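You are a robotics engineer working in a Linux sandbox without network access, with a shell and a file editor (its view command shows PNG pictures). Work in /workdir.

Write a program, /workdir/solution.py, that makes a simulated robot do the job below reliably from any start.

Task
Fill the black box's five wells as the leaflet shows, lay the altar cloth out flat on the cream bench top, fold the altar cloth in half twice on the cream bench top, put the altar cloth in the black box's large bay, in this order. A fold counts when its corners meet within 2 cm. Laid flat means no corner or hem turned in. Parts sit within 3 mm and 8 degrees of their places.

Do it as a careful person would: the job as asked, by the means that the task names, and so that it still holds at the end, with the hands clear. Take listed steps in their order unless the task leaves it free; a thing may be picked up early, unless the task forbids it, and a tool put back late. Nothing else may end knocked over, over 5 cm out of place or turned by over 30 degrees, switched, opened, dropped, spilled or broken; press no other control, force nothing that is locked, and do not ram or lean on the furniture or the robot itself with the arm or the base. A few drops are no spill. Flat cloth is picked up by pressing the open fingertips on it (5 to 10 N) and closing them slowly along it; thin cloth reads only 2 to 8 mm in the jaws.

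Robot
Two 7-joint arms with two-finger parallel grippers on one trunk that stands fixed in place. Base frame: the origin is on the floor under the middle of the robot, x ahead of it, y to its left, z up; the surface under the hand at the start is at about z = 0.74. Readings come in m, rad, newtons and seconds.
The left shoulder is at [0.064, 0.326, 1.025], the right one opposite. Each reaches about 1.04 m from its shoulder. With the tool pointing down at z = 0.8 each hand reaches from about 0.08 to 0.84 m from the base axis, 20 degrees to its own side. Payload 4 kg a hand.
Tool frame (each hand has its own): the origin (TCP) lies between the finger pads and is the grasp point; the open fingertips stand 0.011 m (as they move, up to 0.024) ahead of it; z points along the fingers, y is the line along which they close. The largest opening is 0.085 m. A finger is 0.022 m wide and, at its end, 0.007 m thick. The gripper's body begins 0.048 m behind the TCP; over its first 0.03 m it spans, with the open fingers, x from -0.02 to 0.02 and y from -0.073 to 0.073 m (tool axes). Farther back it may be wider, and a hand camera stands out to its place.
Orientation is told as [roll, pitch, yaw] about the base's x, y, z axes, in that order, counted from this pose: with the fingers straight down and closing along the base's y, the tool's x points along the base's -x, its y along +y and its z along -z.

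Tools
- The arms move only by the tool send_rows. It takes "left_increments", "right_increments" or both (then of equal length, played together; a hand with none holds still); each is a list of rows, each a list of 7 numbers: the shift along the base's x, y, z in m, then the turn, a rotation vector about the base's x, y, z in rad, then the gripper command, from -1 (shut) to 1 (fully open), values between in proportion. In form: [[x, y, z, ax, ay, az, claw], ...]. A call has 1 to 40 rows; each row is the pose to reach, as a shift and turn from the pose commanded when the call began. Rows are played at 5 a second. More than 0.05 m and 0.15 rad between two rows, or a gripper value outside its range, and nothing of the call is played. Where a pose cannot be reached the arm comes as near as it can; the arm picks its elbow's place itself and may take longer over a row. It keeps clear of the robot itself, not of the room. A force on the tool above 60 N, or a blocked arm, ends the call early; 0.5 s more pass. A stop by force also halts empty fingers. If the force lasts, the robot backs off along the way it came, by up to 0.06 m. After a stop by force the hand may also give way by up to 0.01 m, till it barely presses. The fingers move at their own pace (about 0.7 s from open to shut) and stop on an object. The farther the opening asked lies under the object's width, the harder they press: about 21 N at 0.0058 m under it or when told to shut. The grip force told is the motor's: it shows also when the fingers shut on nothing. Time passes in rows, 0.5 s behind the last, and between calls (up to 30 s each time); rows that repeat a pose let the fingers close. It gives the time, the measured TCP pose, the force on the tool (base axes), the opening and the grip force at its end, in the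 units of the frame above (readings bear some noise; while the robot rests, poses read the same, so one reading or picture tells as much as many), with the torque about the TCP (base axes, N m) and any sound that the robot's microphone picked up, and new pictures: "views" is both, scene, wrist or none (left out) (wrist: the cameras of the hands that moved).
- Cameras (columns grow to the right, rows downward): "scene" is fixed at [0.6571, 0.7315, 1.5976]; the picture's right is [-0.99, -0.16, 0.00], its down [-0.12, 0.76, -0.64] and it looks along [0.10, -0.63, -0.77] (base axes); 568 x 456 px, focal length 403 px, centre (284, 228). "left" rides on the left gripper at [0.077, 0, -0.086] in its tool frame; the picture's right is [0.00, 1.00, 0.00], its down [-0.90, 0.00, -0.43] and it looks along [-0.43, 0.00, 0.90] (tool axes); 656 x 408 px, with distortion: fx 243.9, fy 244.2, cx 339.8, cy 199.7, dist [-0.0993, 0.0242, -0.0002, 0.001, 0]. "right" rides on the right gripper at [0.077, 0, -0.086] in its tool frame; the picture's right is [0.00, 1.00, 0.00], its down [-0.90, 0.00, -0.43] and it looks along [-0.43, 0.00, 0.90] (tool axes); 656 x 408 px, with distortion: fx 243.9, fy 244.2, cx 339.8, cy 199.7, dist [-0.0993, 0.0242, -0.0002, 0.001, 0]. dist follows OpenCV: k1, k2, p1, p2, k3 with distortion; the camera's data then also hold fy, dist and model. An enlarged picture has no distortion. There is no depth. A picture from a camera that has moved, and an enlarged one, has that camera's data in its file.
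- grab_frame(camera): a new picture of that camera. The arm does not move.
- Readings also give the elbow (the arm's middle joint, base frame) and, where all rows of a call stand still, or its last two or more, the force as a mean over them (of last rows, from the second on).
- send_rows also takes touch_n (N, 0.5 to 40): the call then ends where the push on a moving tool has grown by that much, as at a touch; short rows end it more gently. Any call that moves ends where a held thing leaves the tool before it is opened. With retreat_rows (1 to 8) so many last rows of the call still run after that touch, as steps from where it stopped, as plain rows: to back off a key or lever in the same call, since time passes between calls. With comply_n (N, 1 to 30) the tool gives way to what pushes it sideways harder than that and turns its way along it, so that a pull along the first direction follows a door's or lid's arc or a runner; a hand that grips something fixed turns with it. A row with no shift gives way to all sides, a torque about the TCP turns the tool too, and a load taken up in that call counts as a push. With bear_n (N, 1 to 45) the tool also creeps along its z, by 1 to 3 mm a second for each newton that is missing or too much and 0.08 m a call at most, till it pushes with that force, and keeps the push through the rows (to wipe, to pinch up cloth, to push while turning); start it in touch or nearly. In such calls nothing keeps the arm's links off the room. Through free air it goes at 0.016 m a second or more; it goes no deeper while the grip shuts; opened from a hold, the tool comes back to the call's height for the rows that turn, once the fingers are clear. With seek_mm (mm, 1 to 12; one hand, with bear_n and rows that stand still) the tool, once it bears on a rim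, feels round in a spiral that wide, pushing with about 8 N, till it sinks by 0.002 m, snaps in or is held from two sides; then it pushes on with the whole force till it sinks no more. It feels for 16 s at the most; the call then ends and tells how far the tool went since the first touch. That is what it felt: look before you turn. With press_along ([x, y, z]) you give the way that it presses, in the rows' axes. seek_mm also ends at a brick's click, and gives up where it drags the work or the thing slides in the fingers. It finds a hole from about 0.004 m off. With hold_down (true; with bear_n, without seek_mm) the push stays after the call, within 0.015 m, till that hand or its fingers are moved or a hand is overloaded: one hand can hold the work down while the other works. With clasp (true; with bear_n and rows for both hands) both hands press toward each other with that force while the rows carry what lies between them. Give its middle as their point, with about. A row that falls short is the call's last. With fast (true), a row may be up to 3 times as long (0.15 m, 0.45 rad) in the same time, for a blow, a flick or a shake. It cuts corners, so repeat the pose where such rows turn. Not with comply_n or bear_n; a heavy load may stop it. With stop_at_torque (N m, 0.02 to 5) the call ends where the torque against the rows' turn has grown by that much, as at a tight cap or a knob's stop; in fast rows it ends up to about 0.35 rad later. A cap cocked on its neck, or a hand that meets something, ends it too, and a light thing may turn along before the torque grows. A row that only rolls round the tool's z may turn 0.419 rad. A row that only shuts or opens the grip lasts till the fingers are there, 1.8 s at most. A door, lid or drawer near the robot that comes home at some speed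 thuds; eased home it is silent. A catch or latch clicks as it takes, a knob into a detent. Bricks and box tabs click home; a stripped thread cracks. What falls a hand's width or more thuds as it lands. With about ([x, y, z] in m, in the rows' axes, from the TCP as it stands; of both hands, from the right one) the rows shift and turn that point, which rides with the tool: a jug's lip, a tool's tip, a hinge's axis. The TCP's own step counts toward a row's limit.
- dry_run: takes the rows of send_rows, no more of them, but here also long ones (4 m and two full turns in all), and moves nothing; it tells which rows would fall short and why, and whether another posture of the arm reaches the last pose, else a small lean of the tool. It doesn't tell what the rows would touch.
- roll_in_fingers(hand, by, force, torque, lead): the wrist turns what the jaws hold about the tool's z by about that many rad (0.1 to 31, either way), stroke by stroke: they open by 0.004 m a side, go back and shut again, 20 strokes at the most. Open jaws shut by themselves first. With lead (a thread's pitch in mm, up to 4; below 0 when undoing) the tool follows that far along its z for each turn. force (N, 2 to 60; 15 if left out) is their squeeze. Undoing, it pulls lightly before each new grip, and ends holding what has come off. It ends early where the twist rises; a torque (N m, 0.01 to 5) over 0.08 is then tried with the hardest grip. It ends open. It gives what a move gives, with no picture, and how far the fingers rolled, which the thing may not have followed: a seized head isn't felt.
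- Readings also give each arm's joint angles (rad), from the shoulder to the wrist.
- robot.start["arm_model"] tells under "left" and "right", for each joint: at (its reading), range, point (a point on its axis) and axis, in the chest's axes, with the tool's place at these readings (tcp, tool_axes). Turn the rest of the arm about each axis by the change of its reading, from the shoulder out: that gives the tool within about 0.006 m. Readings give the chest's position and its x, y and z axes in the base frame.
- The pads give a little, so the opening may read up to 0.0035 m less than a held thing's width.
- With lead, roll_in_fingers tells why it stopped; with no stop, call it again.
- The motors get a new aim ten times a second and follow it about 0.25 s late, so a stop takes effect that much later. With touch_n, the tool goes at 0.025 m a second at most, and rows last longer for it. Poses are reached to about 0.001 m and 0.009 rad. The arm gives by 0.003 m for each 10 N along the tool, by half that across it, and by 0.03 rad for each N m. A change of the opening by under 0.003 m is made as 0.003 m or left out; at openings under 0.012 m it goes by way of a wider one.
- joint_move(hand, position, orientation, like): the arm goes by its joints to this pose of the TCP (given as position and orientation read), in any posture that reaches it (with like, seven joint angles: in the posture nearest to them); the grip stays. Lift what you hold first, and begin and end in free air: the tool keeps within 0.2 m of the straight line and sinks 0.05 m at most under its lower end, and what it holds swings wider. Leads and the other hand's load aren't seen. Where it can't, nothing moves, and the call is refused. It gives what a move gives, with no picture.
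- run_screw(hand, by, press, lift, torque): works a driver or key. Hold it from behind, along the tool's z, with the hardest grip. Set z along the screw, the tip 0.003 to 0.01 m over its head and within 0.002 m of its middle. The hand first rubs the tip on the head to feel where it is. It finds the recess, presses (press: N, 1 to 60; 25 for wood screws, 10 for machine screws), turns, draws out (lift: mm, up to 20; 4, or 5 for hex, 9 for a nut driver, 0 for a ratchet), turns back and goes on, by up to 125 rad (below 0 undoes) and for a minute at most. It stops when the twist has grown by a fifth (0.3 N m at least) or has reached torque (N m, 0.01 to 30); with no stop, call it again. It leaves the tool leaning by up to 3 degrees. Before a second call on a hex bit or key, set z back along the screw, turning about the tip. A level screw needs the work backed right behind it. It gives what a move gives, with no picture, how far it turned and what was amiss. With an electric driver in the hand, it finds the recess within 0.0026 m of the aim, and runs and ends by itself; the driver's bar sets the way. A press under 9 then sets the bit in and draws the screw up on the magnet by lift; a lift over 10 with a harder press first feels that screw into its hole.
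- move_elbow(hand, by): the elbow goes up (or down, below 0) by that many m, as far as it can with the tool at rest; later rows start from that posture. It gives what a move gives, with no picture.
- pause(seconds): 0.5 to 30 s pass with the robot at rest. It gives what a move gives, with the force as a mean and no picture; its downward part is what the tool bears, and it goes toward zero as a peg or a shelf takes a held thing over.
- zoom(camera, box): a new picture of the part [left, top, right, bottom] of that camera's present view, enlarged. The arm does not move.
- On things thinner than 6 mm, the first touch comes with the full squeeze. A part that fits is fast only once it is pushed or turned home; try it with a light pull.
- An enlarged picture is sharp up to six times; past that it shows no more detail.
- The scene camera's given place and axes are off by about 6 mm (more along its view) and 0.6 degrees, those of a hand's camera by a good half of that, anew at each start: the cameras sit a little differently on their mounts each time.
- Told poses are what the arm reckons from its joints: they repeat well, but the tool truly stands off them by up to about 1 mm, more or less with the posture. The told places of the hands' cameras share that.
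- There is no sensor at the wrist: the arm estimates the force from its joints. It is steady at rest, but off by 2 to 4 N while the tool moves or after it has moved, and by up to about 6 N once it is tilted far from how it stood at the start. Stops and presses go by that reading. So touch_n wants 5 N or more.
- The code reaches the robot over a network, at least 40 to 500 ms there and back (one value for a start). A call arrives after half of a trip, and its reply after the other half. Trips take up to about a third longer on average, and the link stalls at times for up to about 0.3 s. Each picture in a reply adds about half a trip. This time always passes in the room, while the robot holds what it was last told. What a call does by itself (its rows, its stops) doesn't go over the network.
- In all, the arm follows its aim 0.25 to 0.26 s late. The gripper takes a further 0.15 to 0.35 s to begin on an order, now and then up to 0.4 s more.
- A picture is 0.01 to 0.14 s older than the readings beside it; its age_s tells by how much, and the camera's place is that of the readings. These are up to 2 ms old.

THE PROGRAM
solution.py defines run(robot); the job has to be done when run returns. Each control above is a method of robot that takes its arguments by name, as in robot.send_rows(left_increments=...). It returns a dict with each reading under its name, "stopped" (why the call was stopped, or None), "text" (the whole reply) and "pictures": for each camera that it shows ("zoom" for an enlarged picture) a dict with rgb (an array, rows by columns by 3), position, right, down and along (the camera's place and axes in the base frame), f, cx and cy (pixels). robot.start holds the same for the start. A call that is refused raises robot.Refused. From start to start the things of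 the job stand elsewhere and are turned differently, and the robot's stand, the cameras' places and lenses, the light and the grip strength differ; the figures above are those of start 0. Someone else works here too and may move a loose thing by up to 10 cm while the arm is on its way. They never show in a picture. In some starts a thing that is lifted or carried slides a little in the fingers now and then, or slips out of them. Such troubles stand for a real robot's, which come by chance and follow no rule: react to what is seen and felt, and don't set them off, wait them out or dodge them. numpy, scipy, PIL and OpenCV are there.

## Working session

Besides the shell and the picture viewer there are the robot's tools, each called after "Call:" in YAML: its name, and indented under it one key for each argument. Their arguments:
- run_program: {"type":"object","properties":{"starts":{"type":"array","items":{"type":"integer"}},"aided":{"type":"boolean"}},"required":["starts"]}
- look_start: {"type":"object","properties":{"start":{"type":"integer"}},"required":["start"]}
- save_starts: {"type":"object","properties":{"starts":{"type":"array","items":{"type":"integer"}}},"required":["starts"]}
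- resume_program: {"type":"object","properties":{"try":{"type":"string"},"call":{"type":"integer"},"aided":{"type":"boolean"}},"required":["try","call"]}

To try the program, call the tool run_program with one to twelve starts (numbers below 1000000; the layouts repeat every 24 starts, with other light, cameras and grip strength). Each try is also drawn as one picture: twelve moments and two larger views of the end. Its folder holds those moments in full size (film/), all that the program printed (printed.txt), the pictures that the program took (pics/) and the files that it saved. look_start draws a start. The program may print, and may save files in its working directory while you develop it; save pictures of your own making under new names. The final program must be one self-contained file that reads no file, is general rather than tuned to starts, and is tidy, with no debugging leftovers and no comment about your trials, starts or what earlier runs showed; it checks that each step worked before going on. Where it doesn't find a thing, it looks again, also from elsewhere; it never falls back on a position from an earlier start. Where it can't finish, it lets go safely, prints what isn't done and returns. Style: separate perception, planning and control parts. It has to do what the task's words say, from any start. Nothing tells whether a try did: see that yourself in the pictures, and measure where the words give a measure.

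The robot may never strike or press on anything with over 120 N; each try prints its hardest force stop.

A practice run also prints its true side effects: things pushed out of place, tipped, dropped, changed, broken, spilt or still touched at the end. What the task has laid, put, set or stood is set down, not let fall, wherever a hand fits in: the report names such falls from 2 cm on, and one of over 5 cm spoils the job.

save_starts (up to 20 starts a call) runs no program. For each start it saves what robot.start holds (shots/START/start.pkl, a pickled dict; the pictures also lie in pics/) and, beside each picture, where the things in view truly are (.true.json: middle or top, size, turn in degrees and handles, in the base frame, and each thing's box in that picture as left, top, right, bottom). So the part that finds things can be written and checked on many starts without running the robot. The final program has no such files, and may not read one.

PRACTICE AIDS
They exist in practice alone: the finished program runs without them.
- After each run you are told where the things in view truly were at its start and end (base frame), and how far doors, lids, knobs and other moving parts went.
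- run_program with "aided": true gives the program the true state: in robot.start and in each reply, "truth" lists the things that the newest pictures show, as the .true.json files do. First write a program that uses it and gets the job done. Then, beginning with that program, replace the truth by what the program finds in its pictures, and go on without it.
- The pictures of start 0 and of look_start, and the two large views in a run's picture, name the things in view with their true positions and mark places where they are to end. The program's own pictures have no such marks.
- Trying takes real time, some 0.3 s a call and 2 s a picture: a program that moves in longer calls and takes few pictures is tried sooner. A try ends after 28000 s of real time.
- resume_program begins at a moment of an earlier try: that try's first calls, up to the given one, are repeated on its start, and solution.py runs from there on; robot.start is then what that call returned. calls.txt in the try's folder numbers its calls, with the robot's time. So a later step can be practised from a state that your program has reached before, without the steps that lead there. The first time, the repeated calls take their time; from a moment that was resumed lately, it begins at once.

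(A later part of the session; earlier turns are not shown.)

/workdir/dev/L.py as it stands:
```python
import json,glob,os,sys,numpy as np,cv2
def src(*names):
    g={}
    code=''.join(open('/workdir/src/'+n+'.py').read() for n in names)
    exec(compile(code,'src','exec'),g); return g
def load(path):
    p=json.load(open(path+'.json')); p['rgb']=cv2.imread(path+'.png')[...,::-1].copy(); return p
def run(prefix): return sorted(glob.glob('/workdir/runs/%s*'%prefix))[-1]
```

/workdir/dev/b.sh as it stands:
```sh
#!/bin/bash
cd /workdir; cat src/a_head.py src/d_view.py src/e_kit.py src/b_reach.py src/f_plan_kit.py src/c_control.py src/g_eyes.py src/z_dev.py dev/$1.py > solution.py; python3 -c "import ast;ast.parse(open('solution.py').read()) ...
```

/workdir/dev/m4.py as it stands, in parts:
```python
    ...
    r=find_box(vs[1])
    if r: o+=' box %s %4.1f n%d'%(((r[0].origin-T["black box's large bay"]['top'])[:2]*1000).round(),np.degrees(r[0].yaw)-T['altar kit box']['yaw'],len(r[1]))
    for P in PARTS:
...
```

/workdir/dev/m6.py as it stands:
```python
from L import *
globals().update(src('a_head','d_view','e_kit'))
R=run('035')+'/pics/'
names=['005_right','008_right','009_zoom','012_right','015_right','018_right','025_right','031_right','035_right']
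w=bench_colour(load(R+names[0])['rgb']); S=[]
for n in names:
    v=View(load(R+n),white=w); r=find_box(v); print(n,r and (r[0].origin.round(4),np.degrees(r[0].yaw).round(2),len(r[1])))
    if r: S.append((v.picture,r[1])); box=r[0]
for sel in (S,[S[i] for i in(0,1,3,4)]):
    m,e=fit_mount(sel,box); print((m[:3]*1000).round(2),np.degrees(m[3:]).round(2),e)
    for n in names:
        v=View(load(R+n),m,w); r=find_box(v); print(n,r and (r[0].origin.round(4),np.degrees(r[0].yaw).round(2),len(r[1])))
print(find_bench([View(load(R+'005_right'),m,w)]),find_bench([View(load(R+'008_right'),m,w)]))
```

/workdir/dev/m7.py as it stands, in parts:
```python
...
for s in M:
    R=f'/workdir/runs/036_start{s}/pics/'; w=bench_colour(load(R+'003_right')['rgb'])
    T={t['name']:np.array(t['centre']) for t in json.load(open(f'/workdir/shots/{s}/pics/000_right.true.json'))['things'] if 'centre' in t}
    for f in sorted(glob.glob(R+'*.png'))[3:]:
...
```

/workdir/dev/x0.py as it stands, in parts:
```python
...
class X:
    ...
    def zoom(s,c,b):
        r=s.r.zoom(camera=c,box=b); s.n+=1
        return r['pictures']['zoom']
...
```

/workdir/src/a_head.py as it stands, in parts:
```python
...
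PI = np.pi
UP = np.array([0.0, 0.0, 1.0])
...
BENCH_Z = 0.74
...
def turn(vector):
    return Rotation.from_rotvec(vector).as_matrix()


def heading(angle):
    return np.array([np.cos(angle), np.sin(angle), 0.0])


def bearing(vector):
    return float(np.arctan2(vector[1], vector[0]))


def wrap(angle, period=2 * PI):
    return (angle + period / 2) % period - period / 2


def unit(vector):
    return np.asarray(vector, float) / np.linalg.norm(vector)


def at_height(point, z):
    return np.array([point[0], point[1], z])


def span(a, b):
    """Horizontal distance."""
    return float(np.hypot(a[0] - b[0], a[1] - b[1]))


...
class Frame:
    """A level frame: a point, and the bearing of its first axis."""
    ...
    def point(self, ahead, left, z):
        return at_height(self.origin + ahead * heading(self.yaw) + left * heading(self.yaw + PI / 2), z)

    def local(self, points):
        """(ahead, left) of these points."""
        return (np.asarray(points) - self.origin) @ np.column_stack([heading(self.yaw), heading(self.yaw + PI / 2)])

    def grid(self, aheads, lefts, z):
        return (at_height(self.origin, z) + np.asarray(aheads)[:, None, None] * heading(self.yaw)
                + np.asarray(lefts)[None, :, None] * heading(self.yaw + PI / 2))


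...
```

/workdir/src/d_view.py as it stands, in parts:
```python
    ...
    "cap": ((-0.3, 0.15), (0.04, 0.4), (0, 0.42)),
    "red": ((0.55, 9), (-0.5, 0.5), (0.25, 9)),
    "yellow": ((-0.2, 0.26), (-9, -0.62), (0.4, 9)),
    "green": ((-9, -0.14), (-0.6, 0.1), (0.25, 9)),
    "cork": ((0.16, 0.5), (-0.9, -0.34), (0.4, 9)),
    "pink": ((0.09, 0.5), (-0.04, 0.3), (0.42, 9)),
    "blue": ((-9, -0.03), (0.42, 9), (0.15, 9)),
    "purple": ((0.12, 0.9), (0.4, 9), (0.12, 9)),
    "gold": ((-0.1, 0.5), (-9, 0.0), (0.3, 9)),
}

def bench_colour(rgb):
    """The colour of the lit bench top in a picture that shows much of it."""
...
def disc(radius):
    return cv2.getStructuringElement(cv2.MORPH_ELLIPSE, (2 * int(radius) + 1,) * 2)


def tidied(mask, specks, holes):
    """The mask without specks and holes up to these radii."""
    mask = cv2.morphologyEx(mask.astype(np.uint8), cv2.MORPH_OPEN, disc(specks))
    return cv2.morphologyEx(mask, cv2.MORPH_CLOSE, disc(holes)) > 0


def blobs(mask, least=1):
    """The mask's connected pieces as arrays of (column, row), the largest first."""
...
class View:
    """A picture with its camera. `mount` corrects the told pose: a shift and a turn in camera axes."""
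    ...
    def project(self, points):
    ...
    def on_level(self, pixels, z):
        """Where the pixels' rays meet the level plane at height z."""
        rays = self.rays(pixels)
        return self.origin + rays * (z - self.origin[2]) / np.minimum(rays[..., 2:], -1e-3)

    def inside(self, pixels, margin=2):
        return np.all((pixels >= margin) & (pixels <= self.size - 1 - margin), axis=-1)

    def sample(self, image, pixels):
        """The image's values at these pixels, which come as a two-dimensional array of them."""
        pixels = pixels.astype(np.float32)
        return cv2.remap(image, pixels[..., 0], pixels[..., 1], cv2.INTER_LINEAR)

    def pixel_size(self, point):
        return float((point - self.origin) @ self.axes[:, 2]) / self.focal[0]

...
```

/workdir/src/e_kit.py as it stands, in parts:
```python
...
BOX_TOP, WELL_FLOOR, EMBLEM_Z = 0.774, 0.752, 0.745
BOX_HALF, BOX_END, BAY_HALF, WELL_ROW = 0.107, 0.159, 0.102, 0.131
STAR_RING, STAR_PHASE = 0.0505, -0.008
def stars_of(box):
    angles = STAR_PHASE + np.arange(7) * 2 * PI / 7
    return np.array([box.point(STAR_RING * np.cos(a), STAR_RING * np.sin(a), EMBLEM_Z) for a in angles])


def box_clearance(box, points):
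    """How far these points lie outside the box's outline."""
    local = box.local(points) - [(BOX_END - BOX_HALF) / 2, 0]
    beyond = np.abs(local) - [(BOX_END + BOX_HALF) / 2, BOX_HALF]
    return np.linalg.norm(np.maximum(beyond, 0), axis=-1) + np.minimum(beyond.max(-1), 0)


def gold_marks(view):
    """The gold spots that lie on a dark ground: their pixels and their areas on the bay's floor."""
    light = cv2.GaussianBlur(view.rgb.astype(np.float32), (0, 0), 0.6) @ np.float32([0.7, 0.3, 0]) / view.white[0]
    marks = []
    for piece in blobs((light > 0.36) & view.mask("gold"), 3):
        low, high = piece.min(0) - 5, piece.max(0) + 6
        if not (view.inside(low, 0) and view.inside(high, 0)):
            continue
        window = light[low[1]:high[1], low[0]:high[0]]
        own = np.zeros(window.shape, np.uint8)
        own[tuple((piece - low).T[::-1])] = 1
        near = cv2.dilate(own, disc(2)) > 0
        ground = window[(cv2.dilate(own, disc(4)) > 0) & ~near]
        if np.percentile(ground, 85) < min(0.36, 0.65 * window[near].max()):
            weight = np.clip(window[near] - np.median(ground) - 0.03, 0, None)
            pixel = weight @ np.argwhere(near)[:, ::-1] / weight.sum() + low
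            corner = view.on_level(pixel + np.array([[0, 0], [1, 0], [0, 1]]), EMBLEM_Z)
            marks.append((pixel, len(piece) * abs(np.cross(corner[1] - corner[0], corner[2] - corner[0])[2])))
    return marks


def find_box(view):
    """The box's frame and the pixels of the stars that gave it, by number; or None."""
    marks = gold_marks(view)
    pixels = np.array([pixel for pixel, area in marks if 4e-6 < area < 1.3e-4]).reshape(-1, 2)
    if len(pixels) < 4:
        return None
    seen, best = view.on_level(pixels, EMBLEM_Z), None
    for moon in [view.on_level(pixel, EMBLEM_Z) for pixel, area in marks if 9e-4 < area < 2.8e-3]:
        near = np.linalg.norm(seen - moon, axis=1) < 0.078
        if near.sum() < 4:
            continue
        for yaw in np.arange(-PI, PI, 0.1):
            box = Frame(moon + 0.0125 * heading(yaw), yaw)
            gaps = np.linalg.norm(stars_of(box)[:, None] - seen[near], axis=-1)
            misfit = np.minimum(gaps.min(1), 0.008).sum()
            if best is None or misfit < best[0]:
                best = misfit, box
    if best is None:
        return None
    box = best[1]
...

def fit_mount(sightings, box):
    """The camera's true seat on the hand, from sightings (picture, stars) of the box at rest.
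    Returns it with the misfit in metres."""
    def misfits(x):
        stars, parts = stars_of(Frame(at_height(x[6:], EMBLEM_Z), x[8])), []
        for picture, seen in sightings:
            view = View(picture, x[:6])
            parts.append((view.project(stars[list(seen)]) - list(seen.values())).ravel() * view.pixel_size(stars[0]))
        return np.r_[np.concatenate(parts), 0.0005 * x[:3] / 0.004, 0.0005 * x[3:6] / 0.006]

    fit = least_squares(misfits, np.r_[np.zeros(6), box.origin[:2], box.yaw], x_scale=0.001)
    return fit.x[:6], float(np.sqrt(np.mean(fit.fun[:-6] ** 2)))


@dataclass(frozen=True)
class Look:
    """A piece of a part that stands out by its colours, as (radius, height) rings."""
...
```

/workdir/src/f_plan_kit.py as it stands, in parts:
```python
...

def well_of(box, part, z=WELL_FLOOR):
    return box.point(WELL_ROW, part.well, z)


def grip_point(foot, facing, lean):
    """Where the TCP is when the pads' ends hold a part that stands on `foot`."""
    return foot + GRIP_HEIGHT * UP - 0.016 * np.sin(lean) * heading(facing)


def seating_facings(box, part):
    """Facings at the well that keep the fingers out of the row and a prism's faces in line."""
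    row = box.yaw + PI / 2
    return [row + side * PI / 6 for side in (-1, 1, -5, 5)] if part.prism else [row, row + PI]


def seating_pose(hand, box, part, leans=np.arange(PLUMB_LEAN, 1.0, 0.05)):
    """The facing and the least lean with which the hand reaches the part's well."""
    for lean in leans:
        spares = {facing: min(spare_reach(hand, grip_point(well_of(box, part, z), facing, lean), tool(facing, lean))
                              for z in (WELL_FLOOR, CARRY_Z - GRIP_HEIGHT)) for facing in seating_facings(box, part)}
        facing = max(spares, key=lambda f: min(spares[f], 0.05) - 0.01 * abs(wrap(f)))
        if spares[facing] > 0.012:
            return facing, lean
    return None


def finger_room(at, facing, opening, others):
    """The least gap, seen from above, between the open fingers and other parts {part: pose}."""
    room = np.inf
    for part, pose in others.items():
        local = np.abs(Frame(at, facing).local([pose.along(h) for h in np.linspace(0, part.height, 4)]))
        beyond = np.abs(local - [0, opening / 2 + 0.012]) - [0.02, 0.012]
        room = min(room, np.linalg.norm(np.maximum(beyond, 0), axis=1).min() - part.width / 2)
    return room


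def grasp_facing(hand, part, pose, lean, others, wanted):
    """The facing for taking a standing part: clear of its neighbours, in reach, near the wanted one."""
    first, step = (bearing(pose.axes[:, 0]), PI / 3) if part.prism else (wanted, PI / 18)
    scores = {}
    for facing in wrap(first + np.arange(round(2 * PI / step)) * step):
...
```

View /workdir/tmp/a.png

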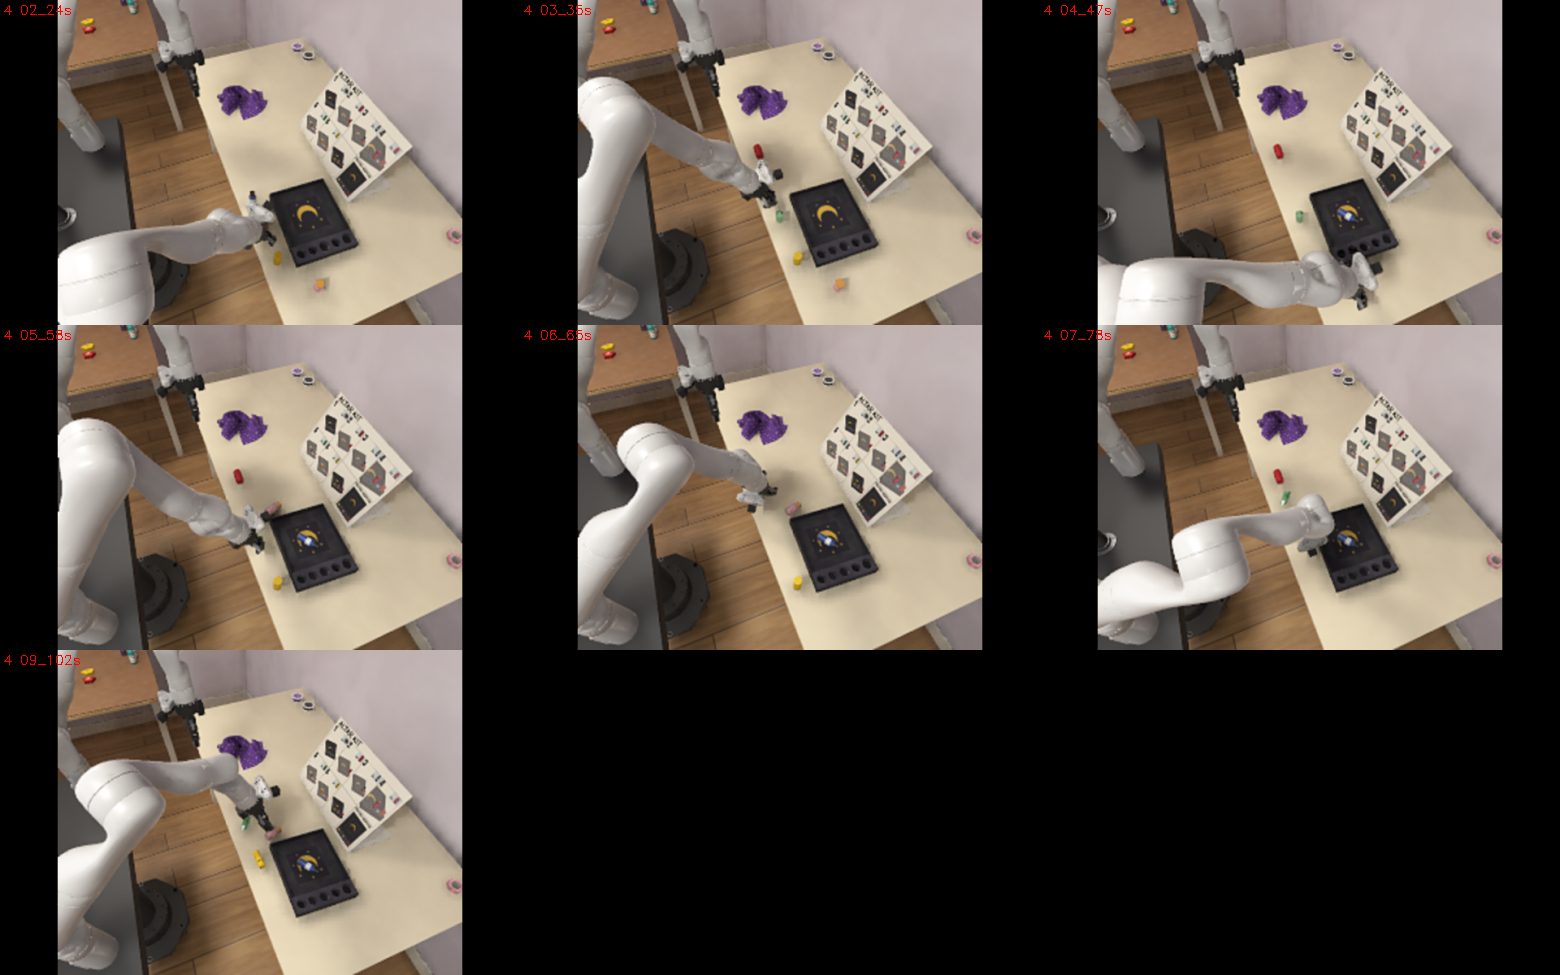

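```bash
cd /workdir; python3 - <<'EOF'
s=open('src/e_kit.py').read()
a=s.index('def gold_marks'); b=s.index('def find_box')
s=s[:a]+'''def gold_marks(view):
    """The gold spots that lie on a dark ground: their pixels and their areas on the bay's floor."""
    rgb = cv2.GaussianBlur(view.rgb.astype(np.float32), (0, 0), 0.6) / view.white.astype(np.float32)
    light, marks = rgb @ np.float32([0.7, 0.3, 0]), []
    for piece in blobs(rgb[..., 0] - rgb[..., 2] > 0.04, 3):
        low, high = piece.min(0) - 5, piece.max(0) + 6
        if not (view.inside(low, 0) and view.inside(high, 0)):
            continue
        window = light[low[1]:high[1], low[0]:high[0]]
        own = np.zeros(window.shape, np.uint8)
        own[tuple((piece - low).T[::-1])] = 1
        near = cv2.dilate(own, disc(1)) > 0
        ground, peak = window[(cv2.dilate(own, disc(3)) > 0) & ~near], window[near].max()
        if np.percentile(ground, 85) < min(0.5, 0.68 * peak):
            weight = np.clip(window[near] - np.median(ground) - 0.03, 0, None)
            pixel = weight @ np.argwhere(near)[:, ::-1] / weight.sum() + low
            corner = view.on_level(pixel + np.array([[0, 0], [1, 0], [0, 1]]), EMBLEM_Z)
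            area = abs(np.cross(corner[1] - corner[0], corner[2] - corner[0])[2])
            marks.append((pixel, area * weight.sum() / weight.max()))
    return marks


def find_box(view):
    """The box's frame and the pixels of the stars that gave it, by number; or None."""
    marks = gold_marks(view)
    pixels = np.array([pixel for pixel, area in marks if 5e-6 < area < 9e-5]).reshape(-1, 2)
    moons = [view.on_level(pixel, EMBLEM_Z) for pixel, area in marks if 2e-4 < area < 2.4e-3]
    if len(pixels) < 4 or not moons:
        return None
    seen = view.on_level(pixels, EMBLEM_Z)

    def gaps(frame):
        return np.linalg.norm(stars_of(frame)[:, None] - seen, axis=-1)

    box = min((Frame(moon + 0.0125 * heading(yaw), yaw) for moon in moons for yaw in np.arange(-PI, PI, 0.07)),
              key=lambda frame: np.minimum(gaps(frame).min(1), 0.012).sum())
    for limit in (0.012, 0.005, 0.003):
        numbers = np.flatnonzero(gaps(box).min(1) < limit)
        if len(numbers) < 4:
            return None
        matches = gaps(box).argmin(1)[numbers]
        fit = least_squares(lambda x: (stars_of(Frame(at_height(x, EMBLEM_Z), x[2]))[numbers] - seen[matches]).ravel(),
                            [*box.origin[:2], box.yaw], loss="soft_l1", f_scale=0.0005)
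        box = Frame(at_height(fit.x, EMBLEM_Z), fit.x[2])
    body = box.grid(np.linspace(0.07, 0.15, 9), np.linspace(-0.09, 0.09, 10), BOX_TOP)
    pale = view.sample(view.mask("bench").astype(np.float32), view.project(body))
    return (box, dict(zip(numbers, pixels[matches]))) if pale.mean() < 0.15 else None


'''+s[s.index('def fit_mount'):]
a=s.index('@dataclass(frozen=True)\nclass Look')
s=s[:a]+'''def well_of(box, part, z=WELL_FLOOR):
    return box.point(WELL_ROW, part.well, z)


def ground_at(box, point):
    """The height of what a part would rest on there."""
    if box_clearance(box, point) > 0:
        return BENCH_Z
    if any(span(point, well_of(box, part)) < 0.008 for part in PARTS):
        return WELL_FLOOR
    return EMBLEM_Z if box.local(point)[0] < BAY_HALF else BOX_TOP


@dataclass(frozen=True)
class Look:
    """A piece of a part that stands out by its colours, as (radius, height) rings.
    Gaps in it up to twice `bridge` are closed."""
    colours: tuple
    rings: tuple
    sides: int = 24
    bridge: float = 0.002

    @functools.cached_property
    def outline(self):
        angles = (np.arange(self.sides) + 0.5) * 2 * PI / self.sides
        return np.array([[r * np.sin(a), r * np.cos(a), z] for r, z in self.rings for a in angles])

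    @property
    def middle(self):
        return (self.rings[0][1] + self.rings[-1][1]) / 2


@dataclass(frozen=True)
class Part:
    """A part of the kit. `well` is its well's place along the row, `body` how it looks from the side,
    `tops` how from above, and `mark` the heights between which only its upper half is patterned."""
    name: str
    width: float
    height: float
    well: float
    body: Look
    tops: tuple = ()
    mark: tuple = (0.0, 0.0)

    @property
    def prism(self):
        return self.body.sides == 6


# In the order of the leaflet's steps.
PARTS = (
    Part("votive candle", 0.032, 0.058, 0.0808,
         Look(("red",), ((0.016, 0), (0.016, 0.0575))), mark=(0.0615, 0.064)),
    Part("moon oil bottle", 0.026, 0.078, 0.0387,
         Look(("blue",), ((0.0125, 0), (0.0125, 0.047), (0.008, 0.062)), bridge=0.01),
         (Look(("cap",), ((0.0087, 0.062), (0.0087, 0.078))), Look(("blue",), ((0.012, 0.047), (0.008, 0.06)))),
         (0.036, 0.046)),
    Part("rose salt jar", 0.030, 0.062, -0.0024,
         Look(("pink", "cork"), ((0.0147, 0), (0.0147, 0.048), (0.0128, 0.062))),
         (Look(("cork",), ((0.0115, 0.051), (0.0128, 0.062))),), (0.003, 0.009)),
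    Part("jade point", 0.024, 0.072, -0.0433,
         Look(("green",), ((0.0137, 0), (0.0137, 0.054), (0, 0.072)), sides=6)),
    Part("incense tube", 0.026, 0.065, -0.0824,
         Look(("yellow",), ((0.0128, 0), (0.0128, 0.065))), mark=(0.039, 0.058)),
)
RAYS = np.array([[np.cos(a), np.sin(a)] for a in np.arange(32) * PI / 16])


@dataclass
class Pose:
    """Where a part is: the middle of its foot, and its axes with the third toward its top.
    The second axis stands square to two of a prism's faces."""
    foot: np.ndarray
    axes: np.ndarray
    misfit: float = 0.0

    @property
    def upright(self):
        return self.axes[2, 2] > 0.9

    def along(self, height):
        return self.foot + height * self.axes[:, 2]


def look_blobs(view, look, near):
    """The pixel groups that have the look's colours and could be it by their size, if it is about as
    far off as the point `near`."""
    size = max(view.pixel_size(near), 5e-5)
    mask = tidied(view.mask(*look.colours), max(1, 0.001 / size), 0)
    return [own for piece in blobs(tidied(mask, 0, look.bridge / size), 6e-5 / size ** 2)
            for own in [piece[mask[tuple(piece.T[::-1])]]] if 6e-5 < len(own) * size ** 2 < 6e-3]


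def nearest_blob(view, look, point):
    pixel = view.project(point)
    return min(look_blobs(view, look, point), default=None,
               key=lambda piece: np.linalg.norm(piece.mean(0) - pixel) * view.pixel_size(point) - 0.3 * np.sqrt(
                   len(piece)) * view.pixel_size(point))


def fit_outline(sights, look, pose_of, guess, prior=lambda x: []):
    """Fit pose_of(x) so that the look's outline touches the piece of each (view, piece) from all sides."""
    middle = pose_of(np.asarray(guess, float)).along(look.middle)
    extents = [(view, (piece @ RAYS.T).max(0) + 0.5, view.pixel_size(middle)) for view, piece in sights]

    def misfits(x):
        pose = pose_of(x[:-1])
        points = pose.foot + look.outline @ pose.axes.T
        gaps = [(extent - (view.project(points) @ RAYS.T).max(0)) * size - x[-1] for view, extent, size in extents]
        return np.r_[np.concatenate(gaps), x[-1], prior(x[:-1])]

    fit = least_squares(misfits, [*guess, 0], loss="soft_l1", f_scale=0.0004, x_scale=0.001, max_nfev=40)
    pose = pose_of(fit.x[:-1])
    blur = 1.5 * extents[0][2]
    pose.misfit = float(np.mean(np.abs(fit.fun[:len(RAYS) * len(sights)])) + max(abs(fit.x[-1]) - blur, 0) / 2)
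    return pose


def fit_standing(view, look, piece, box):
    ground = BENCH_Z
    for _ in range(2):
        middle = view.on_level(piece.mean(0), ground + look.middle)
        ground = ground_at(box, middle)
    prism = look.sides == 6
    return min((fit_outline([(view, piece)], look,
                            lambda x: Pose(at_height(x, ground), turn(UP * (yaw + 30 * x[2] * prism))), [*middle[:2], 0])
                for yaw in ((0, 0.35, 0.7) if prism else (0,))), key=lambda pose: pose.misfit)


def fit_lying(sights, part, box):
    """The two best poses of a fallen part, one for each way round. Several views also tell how it is propped."""
    view, piece = sights[0]
    points = view.on_level(piece[::max(1, len(piece) // 400)], BENCH_Z + part.width / 2)
    middle = points.mean(0)
    level = min(ground_at(box, middle), BOX_TOP) + part.width / 2
    way = bearing(np.linalg.svd(points - middle, full_matrices=False)[2][0])
    free, poses = len(sights) > 1, []
    for yaw in (way, way + PI):
        def pose_of(x):
            axes = turn(UP * (yaw + 30 * x[2])) @ turn([0, PI / 2 - 30 * x[4] * free, 0]) @ turn(UP * PI / 2)
            return Pose(at_height(x, level + x[3] * free) - part.body.middle * axes[:, 2], axes)

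        poses.append(fit_outline(sights, part.body, pose_of, [*middle[:2], 0, 0, 0], lambda x: 0.03 * x[3:]))
    return sorted(poses, key=lambda pose: pose.misfit)


def roughness(view, part, pose):
    """How patterned the picture is where this pose has the part's mark."""
    toward = unit(view.origin - pose.along(part.mark[0]))
    across = unit(np.cross(toward, pose.axes[:, 2]))
    radius = part.width / 2 if part.mark[0] < part.height else 0.0
    patch = np.array([[pose.along(h) + across * s + toward * 0.9 * radius for h in np.linspace(*part.mark, 24)]
                      for s in np.linspace(-1, 1, 24) * max(0.5 * radius, 0.003)])
    grey = view.rgb.astype(np.float32).mean(-1)
    fine, coarse = (cv2.GaussianBlur(grey, (0, 0), width / view.pixel_size(pose.foot)) for width in (0.0004, 0.001))
    return float(np.abs(view.sample(fine - coarse, view.project(patch))).mean())


def find_fallen(views, part, near, box):
    """The pose of a part that lies near this point, from close views; or None."""
    sights = [(view, piece) for view in views for piece in [nearest_blob(view, part.body, near)] if piece is not None]
    if not sights:
        return None
    poses = fit_lying(sights, part, box)
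    if poses[1].misfit < poses[0].misfit + 0.0004 and part.mark[1]:
        poses.sort(key=lambda pose: -sum(roughness(view, part, pose) for view, _ in sights))
    return poses[0] if poses[0].misfit < 0.002 else None


def on_bench(view, piece):
    """Whether the pixel group has the bench top or what lies on it round about, and not the floor."""
    middle, reach = piece.mean(0), 4 + 1.2 * np.ptp(piece, axis=0).max() / 2
    ring = middle + reach * RAYS
    ring = ring[view.inside(ring)]
    return len(ring) > 8 and view.sample(view.mask("bench", "cap", "purple").astype(np.float32), ring[None]).mean() > 0.3


def find_part(view, part, near, box, fallen=True):
    """The poses that the part could be in by this picture, the best fit first."""
    poses = []
    for look in part.tops or (part.body,):
        poses += [fit_standing(view, look, piece, box)
                  for piece in look_blobs(view, look, at_height(near, BENCH_Z + look.middle)) if on_bench(view, piece)]
    if fallen:
        poses += [fit_lying([(view, piece)], part, box)[0]
                  for piece in look_blobs(view, part.body, at_height(near, BENCH_Z + 0.015)) if on_bench(view, piece)]
    return sorted(poses, key=lambda pose: pose.misfit)


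def find_in_hand(view, part, pose, grip, closing):
    """The held part's pose, if it has slid or tipped from this one in the fingers at `grip`; else this one."""
    piece = nearest_blob(view, part.body, pose.along(0.04))
    if piece is None:
        return pose

    def pose_of(x):
        tip = turn(20 * x[2] * closing)
        return Pose(grip + tip @ (pose.foot - grip) + x[0] * np.cross(closing, UP) + x[1] * UP, tip @ pose.axes)

    return fit_outline([(view, piece)], part.body, pose_of, [0, 0, 0], lambda x: 0.1 * x)


def shows_in_well(view, box, part):
    """Whether the part's colours fill the place where its upper half belongs."""
    foot = well_of(box, part)
    rings = part.body.outline[part.body.outline[:, 2] > 0]
    points = foot + np.vstack([rings, rings * [1, 1, 0] + [0, 0, 0.03]])
    place = np.zeros(view.rgb.shape[:2], np.uint8)
    cv2.fillConvexPoly(place, cv2.convexHull(view.project(points).round().astype(np.int32)), 1)
    return place.any() and view.mask(*part.body.colours)[place > 0].mean() > (0.02 if "blue" in part.body.colours else 0.4)
'''
open('src/e_kit.py','w').write(s)
s=open('src/d_view.py').read()
s=s.replace('''    "gold": ((-0.1, 0.5), (-9, 0.0), (0.3, 9)),
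''','')
s=s.replace('(-0.5, 0.5), (0.25, 9))','(-0.5, 0.5), (0.12, 9))').replace('(-9, -0.62), (0.4, 9))','(-9, -0.62), (0.18, 9))').replace('(-0.6, 0.1), (0.25, 9))','(-0.6, 0.1), (0.12, 9))').replace('(-0.9, -0.34), (0.4, 9))','(-1.2, -0.34), (0.18, 9))').replace('(-0.04, 0.3), (0.42, 9))','(-0.04, 0.3), (0.25, 9))')
open('src/d_view.py','w').write(s)
EOF
cd dev; cat > m8.py <<'EOF'
from L import *
import time
globals().update(src('a_head','d_view','e_kit'))
R=run('038')+'/pics/'; m=np.array([-0.00047, 0.00459, -0.00718, 0.00287, -0.00342, -0.00269]); w=np.array([227.0, 218.0, 193.0])
V=lambda n:View(load(R+n),m,w)
box=find_box(V('003_right'))[0]; print(box, find_box(V('042_right')), find_box(V('050_zoom')), find_box(V('052_zoom')),sep='\n')
C=[[0.616, 0.052, 0.756],[0.752, -0.311, 0.757],[0.69, -0.139, 0.755],[0.605, -0.058, 0.752],[0.601, -0.22, 0.753]]
Z=sorted(glob.glob(R+'*zoom.png'))
for i,P in enumerate(PARTS):
    t=time.time(); c=np.array(C[i]); ps=find_part(V('042_right'),P,c,box)
    print(P.name,[(p.upright,round(span(p.along(P.height/2),c)*1000),round(p.misfit*1000,1)) for p in ps[:4]],time.time()-t)
    vs=[View(load(f[:-4]),m,w) for f in Z[2*i:2*i+2]]
    print('   ',[(p.upright,round(span(p.along(P.height/2),c)*1000),round(p.misfit*1000,1)) for p in find_part(vs[0],P,c,box)[:4]],time.time()-t)
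    S=[(v,nearest_blob(v,P.body,c)) for v in vs]
    for p in fit_lying(S,P,box): print('   ',(p.along(P.height/2)-c).round(4),p.axes[:,2].round(2),round(p.misfit*1000,2),[round(roughness(v,P,p),2) for v in vs],time.time()-t)
for s in range(24):
    p=load(f'/workdir/shots/{s}/pics/000_right'); r=find_box(View(p,white=bench_colour(p['rgb'])))
    T={t['name']:t for t in json.load(open(f'/workdir/shots/{s}/pics/000_right.true.json'))['things']}
    print(r and (round(span(r[0].origin,T["black box's large bay"]['top'])*1000),round(np.degrees(r[0].yaw)-T['altar kit box']['yaw']),len(r[1])),end=' ')
EOF
python3 m8.py; python3 m6.py | tail -11
```

```text
Frame(origin=array([ 0.756228  , -0.29742772,  0.745     ]), yaw=np.float64(-1.6232408595547727))
None
(Frame(origin=array([ 0.75640121, -0.29762917,  0.745     ]), yaw=np.float64(-2.5198742582811167)), {np.int64(0): array([385.53707231, 344.53175967]), np.int64(1): array([458.4162972 , 211.13826985]), np.int64(2): array([401.23026379,  72.86824408]), np.int64(3): array([255.40673478,  30.15821686]), np.int64(4): array([131.70419536, 117.71737853]), np.int64(5): array([123.01215293, 268.93911596]), np.int64(6): array([235.34441509, 370.28658228])})
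None
votive candle [(np.False_, 2, 0.4), (np.True_, 7, 2.9), (np.False_, 464, 14.4), (np.True_, 450, 16.3)] 0.28756141662597656
    [(np.False_, 1, 0.5), (np.True_, 0, 8.5)] 0.4489126205444336
    [ 0.0008 -0.0008 -0.0001] [-0.06 -1.    0.04] 0.42 [0.51, 0.46] 0.5951106548309326
    [ 0.0009 -0.0003 -0.0002] [ 0.06  1.   -0.04] 0.42 [3.42, 7.66] 0.6313555240631104
moon oil bottle [(np.True_, 43, 1.7), (np.True_, 89, 2.1), (np.True_, 3, 3.0), (np.True_, 266, 7.7)] 0.3166928291320801
    [(np.False_, 0, 0.4), (np.True_, 11, 1.9), (np.True_, 21, 2.3), (np.True_, 58, 21.8)] 0.5797173976898193
    [-0.0001  0.0005  0.0025] [ 0.59 -0.81  0.05] 0.49 [6.79, 6.49] 0.827570915222168
    [-0.011   0.0145  0.0061] [-0.58  0.74  0.32] 1.1 [1.17, 1.79] 0.8586111068725586
rose salt jar [(np.False_, 2, 0.9), (np.True_, 119, 2.9), (np.True_, 19, 3.0), (np.False_, 188, 5.1)] 0.27277708053588867
    [(np.False_, 1, 0.3)] 0.3795051574707031
    [ 0.     -0.0007  0.0012] [ 0.96  0.29 -0.03] 0.4 [3.44, 3.71] 0.5070044994354248
    [-0.001  -0.0011  0.0024] [-0.93 -0.29  0.21] 0.63 [2.97, 4.11] 0.538564920425415
jade point [(np.False_, 1, 0.8), (np.True_, 7, 10.1), (np.True_, 362, 13.9), (np.False_, 380, 15.4)] 0.2522749900817871
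    [(np.False_, 1, 0.2), (np.True_, 6, 11.2)] 0.3927021026611328
    [ 0.0004 -0.0003 -0.0005] [-0.59 -0.81  0.04] 0.17 [1.58, 0.92] 0.48825597763061523
    [ 0.0041  0.0047 -0.0017] [0.48 0.67 0.56] 2.62 [0.62, 0.95] 0.5147662162780762
incense tube [(np.False_, 2, 0.6), (np.True_, 159, 5.6), (np.True_, 7, 6.0), (np.False_, 169, 6.6)] 0.17610383033752441
    [(np.False_, 1, 0.3), (np.True_, 0, 11.6)] 0.27541565895080566
    [ 0.001  -0.0003 -0.    ] [ 0.03 -1.    0.02] 0.31 [7.06, 5.61] 0.3487687110900879
    [ 0.001  -0.0003 -0.    ] [-0.03  1.   -0.02] 0.31 [0.39, 0.45] 0.37088727951049805
None (1, -1, 7) (1, 0, 7) None (9, 0, 5) None (4, 0, 7) (2, 1, 4) (5, 0, 5) (3, -1, 6) (3, 1, 5) (2, 0, 7) (4, 0, 6) (8, 1, 7) None None (7, 0, 4) (2, 0, 7) (7, 0, 7) (4, 0, 6) (5, 0, 7) (4, 0, 6) (6, 0, 7) (10, 0, 5) [-0.41 -1.24 -3.9 ] [ 0.22 -0.11 -0.07] 0.0001802509787554785
005_right (array([ 0.7019, -0.3374,  0.745 ]), np.float64(-89.51), 7)
008_right (array([ 0.7018, -0.3375,  0.745 ]), np.float64(-89.53), 7)
009_zoom (array([ 0.7015, -0.3375,  0.745 ]), np.float64(-89.44), 7)
012_right (array([ 0.7018, -0.3373,  0.745 ]), np.float64(-89.45), 7)
015_right (array([ 0.7019, -0.3373,  0.745 ]), np.float64(-89.53), 7)
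018_right (array([ 0.7019, -0.3376,  0.745 ]), np.float64(-89.4), 7)
025_right (array([ 0.7018, -0.3379,  0.745 ]), np.float64(-89.54), 7)
031_right (array([ 0.7016, -0.338 ,  0.745 ]), np.float64(-89.49), 7)
035_right (array([ 0.7016, -0.3379,  0.745 ]), np.float64(-89.48), 6)
Frame(origin=array([ 0.49104655, -0.00185978,  0.        ]), yaw=np.float64(-0.003787367805577424)) Frame(origin=array([ 0.49129701, -0.00170634,  0.        ]), yaw=np.float64(-0.0034731181771007267))
```

```bash
cd /workdir; python3 - <<'EOF'
s=open('src/e_kit.py').read()
a=s.index('def gold_marks'); b=s.index('def fit_mount')
s=s[:a]+'''def star_pixels(view):
    """The middles of the small gold spots that lie on a dark ground."""
    rgb = cv2.GaussianBlur(view.rgb.astype(np.float32), (0, 0), 0.6) / view.white.astype(np.float32)
    light, warmth, pixels = rgb @ np.float32([0.7, 0.3, 0]), rgb[..., 0] - rgb[..., 2], []
    raised = cv2.morphologyEx(light, cv2.MORPH_TOPHAT, disc(7))
    for piece in blobs((raised > 0.07) & (warmth > 0.0), 3):
        low, high = piece.min(0) - 4, piece.max(0) + 5
        if not (view.inside(low, 0) and view.inside(high, 0)):
            continue
        window = light[low[1]:high[1], low[0]:high[0]]
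        own = np.zeros(window.shape, np.uint8)
        own[tuple((piece - low).T[::-1])] = 1
        near = cv2.dilate(own, disc(1)) > 0
        ground = window[(cv2.dilate(own, disc(3)) > 0) & ~near]
        if np.percentile(ground, 85) < min(0.5, 0.75 * window[near].max()):
            weight = np.clip(window[near] - np.median(ground) - 0.02, 0, None)
            extent = np.ptp(view.on_level(piece, EMBLEM_Z), axis=0).max()
            if 0.003 < extent < 0.017:
                pixels.append(weight @ np.argwhere(near)[:, ::-1] / weight.sum() + low)
    return np.reshape(pixels, (-1, 2))


def outline_fit(view, box):
    """How much more of the bench shows just outside the box's outline than just inside it."""
    points = box.grid(np.arange(-0.14, 0.2, 0.01), np.arange(-0.14, 0.145, 0.01), BOX_TOP - 0.015)
    pixels, clearance = view.project(points), box_clearance(box, points)
    pale, shown = view.sample(view.mask("bench").astype(np.float32), pixels), view.inside(pixels)
    outer, inner = pale[shown & (clearance > 0.008) & (clearance < 0.03)], pale[shown & (clearance < -0.008)]
    return outer.mean() - 5 * inner.mean() if len(outer) > 20 and len(inner) > 100 else -1.0


def find_box(view):
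    """The box's frame and the pixels of the stars that gave it, by number; or None."""
    pixels = star_pixels(view)
    if len(pixels) < 4:
        return None
    seen = view.on_level(pixels, EMBLEM_Z)

    def gaps(frame):
        return np.linalg.norm(stars_of(frame)[:, None] - seen, axis=-1)

    rings = []
    for one, other in itertools.permutations(seen, 2):
        for angle in np.array([1, 2, 3]) * PI / 7:
            if abs(span(one, other) / (2 * STAR_RING * np.sin(angle)) - 1) < 0.06:
                centre = (one + other) / 2 + STAR_RING * np.cos(angle) * np.cross(UP, unit(other - one))
                rings.append(Frame(centre, bearing(one - centre) - STAR_PHASE))
    rings.sort(key=lambda frame: np.minimum(gaps(frame).min(1), 0.005).sum())
    for ring in rings[:1]:
        box = max((Frame(ring.origin, wrap(ring.yaw + k * 2 * PI / 7)) for k in range(7)),
                  key=lambda frame: outline_fit(view, frame))
        numbers = np.flatnonzero(gaps(box).min(1) < 0.004)
        if len(numbers) >= 4 and outline_fit(view, box) > 0.2:
            matches = gaps(box).argmin(1)[numbers]
            fit = least_squares(
                lambda x: (stars_of(Frame(at_height(x, EMBLEM_Z), x[2]))[numbers] - seen[matches]).ravel(),
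                [*box.origin[:2], box.yaw], loss="soft_l1", f_scale=0.0005)
            return Frame(at_height(fit.x, EMBLEM_Z), fit.x[2]), dict(zip(numbers, pixels[matches]))
    return None


'''+s[b:]
s=s.replace('''`mark` the heights between which only its upper half is patterned."""''','''`mark` the heights between which it has a pattern, or the colour of its first
    top, that its other end lacks."""''')
s=s.replace('(0.003, 0.009))','(0.054, 0.06))')
s=s.replace('''def roughness(view, part, pose):
    """How patterned the picture is where this pose has the part's mark."""''','''def mark_strength(view, part, pose):
    """How clearly the picture has the part's mark where this pose would have it."""''')
s=s.replace('''    grey = view.rgb''','''    if "cork" in part.body.colours:
        return float(view.sample(view.mask("cork").astype(np.float32), view.project(patch)).mean())
    grey = view.rgb''').replace('sum(roughness(','sum(mark_strength(')
open('src/e_kit.py','w').write(s)
EOF
cd dev; sed -i 's/roughness/mark_strength/; s/^box=find_box(V(.003_right.))\[0\]; print.*/box=find_box(V("003_right"))[0]; print(box,find_box(V("042_right"))[0])/' m8.py; python3 m8.py | cut -c1-400 | grep -v '^    '; python3 m6.py | tail -11;  cat > m9.py <<'EOF'
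from L import *
import time
globals().update(src('a_head','d_view','e_kit'))
for r in sorted(glob.glob('/workdir/runs/03[67]*')):
    w=bench_colour(load(r+'/pics/003_right')['rgb']); o=[]
    for f in sorted(glob.glob(r+'/pics/*right.png'))[1:]:
        t=time.time(); v=View(load(f[:-4]),white=w); b=find_box(v); o.append(b and '%d:%.2f:%.1f'%(len(b[1]),outline_fit(v,b[0]),np.degrees(b[0].yaw)))
    print(r[-11:],o,round(time.time()-t,2))
EOF
python3 m9.py
```

```text
Frame(origin=array([ 0.75622318, -0.29742686,  0.745     ]), yaw=np.float64(-1.6233107833307783)) Frame(origin=array([ 0.75731737, -0.29832282,  0.745     ]), yaw=np.float64(-1.6229045779714713))
votive candle [(np.False_, 2, 0.4), (np.True_, 7, 2.9), (np.False_, 464, 14.4), (np.True_, 450, 16.3)] 0.10013484954833984
moon oil bottle [(np.True_, 43, 1.7), (np.True_, 89, 2.1), (np.True_, 3, 3.0), (np.True_, 266, 7.7)] 0.19976162910461426
rose salt jar [(np.False_, 2, 0.9), (np.True_, 119, 2.9), (np.True_, 19, 3.0), (np.False_, 188, 5.1)] 0.24406933784484863
jade point [(np.False_, 1, 0.8), (np.True_, 7, 10.1), (np.True_, 362, 13.9), (np.False_, 380, 15.4)] 0.23000264167785645
incense tube [(np.False_, 2, 0.6), (np.True_, 159, 5.6), (np.True_, 7, 6.0), (np.False_, 169, 6.6)] 0.15511512756347656
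(3, 0, 4) (1, -1, 7) (1, 0, 7) None (9, 0, 5) (3, 1, 4) (4, 0, 7) (2, 1, 4) (5, 0, 5) (3, -1, 7) (3, 1, 7) (2, 0, 7) (4, 0, 7) (8, 1, 7) None (5, 0, 4) (8, 0, 7) (2, 0, 7) (7, 0, 7) (4, 0, 7) (5, 0, 7) (4, 0, 7) (6, 0, 7) (10, 0, 7) 
[-0.42 -1.23 -3.9 ] [ 0.22 -0.11 -0.07] 0.00018068595539176885
005_right (array([ 0.7019, -0.3374,  0.745 ]), np.float64(-89.51), 7)
008_right (array([ 0.7018, -0.3375,  0.745 ]), np.float64(-89.53), 7)
009_zoom (array([ 0.7015, -0.3375,  0.745 ]), np.float64(-89.44), 7)
012_right (array([ 0.7018, -0.3373,  0.745 ]), np.float64(-89.45), 7)
015_right (array([ 0.7019, -0.3373,  0.745 ]), np.float64(-89.53), 7)
018_right (array([ 0.7019, -0.3376,  0.745 ]), np.float64(-89.4), 7)
025_right (array([ 0.7018, -0.3379,  0.745 ]), np.float64(-89.54), 7)
031_right (array([ 0.7016, -0.338 ,  0.745 ]), np.float64(-89.49), 7)
035_right (array([ 0.7016, -0.3379,  0.745 ]), np.float64(-89.5), 7)
Frame(origin=array([ 0.4910455 , -0.00185974,  0.        ]), yaw=np.float64(-0.0037872848001036337)) Frame(origin=array([ 0.49129714, -0.00170993,  0.        ]), yaw=np.float64(-0.0034804191738986206))
/036_start0 ['7:1.00:-80.0', '7:0.78:-80.1', '7:0.87:-80.0', '7:0.73:-80.0', '4:0.73:22.7'] 0.09
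/036_start1 ['7:0.93:-93.7', '7:0.78:-93.7', '7:0.89:-93.7'] 0.09
036_start16 ['7:0.89:-116.2', '7:0.73:-116.2', '7:0.75:-116.1', '7:0.62:-116.2', '7:0.42:-116.1'] 0.08
/036_start2 ['7:0.80:-94.2', '7:0.45:-94.3', '7:0.58:-94.4'] 0.13
/037_start3 ['7:1.00:-93.1', '7:0.81:-93.1', '7:0.81:-93.2', '7:0.58:-93.2', '7:0.55:-93.1', '7:0.58:-93.0', '7:0.69:-92.5', '7:0.74:-92.3'] 0.08
/037_start4 ['7:1.00:-93.1', '7:0.70:-93.1', '7:0.85:-93.1', '7:0.59:-93.1', '7:0.63:-93.1', '7:0.64:-93.1', '7:0.86:-93.0', '7:0.82:-92.9'] 0.08
/037_start5 ['7:0.99:-101.4', '7:0.68:-101.4', '7:0.83:-101.4', '7:0.56:-101.3', '7:0.52:-101.3', '7:0.55:-101.3', '7:0.72:-101.2', '7:0.69:-101.1'] 0.09
```

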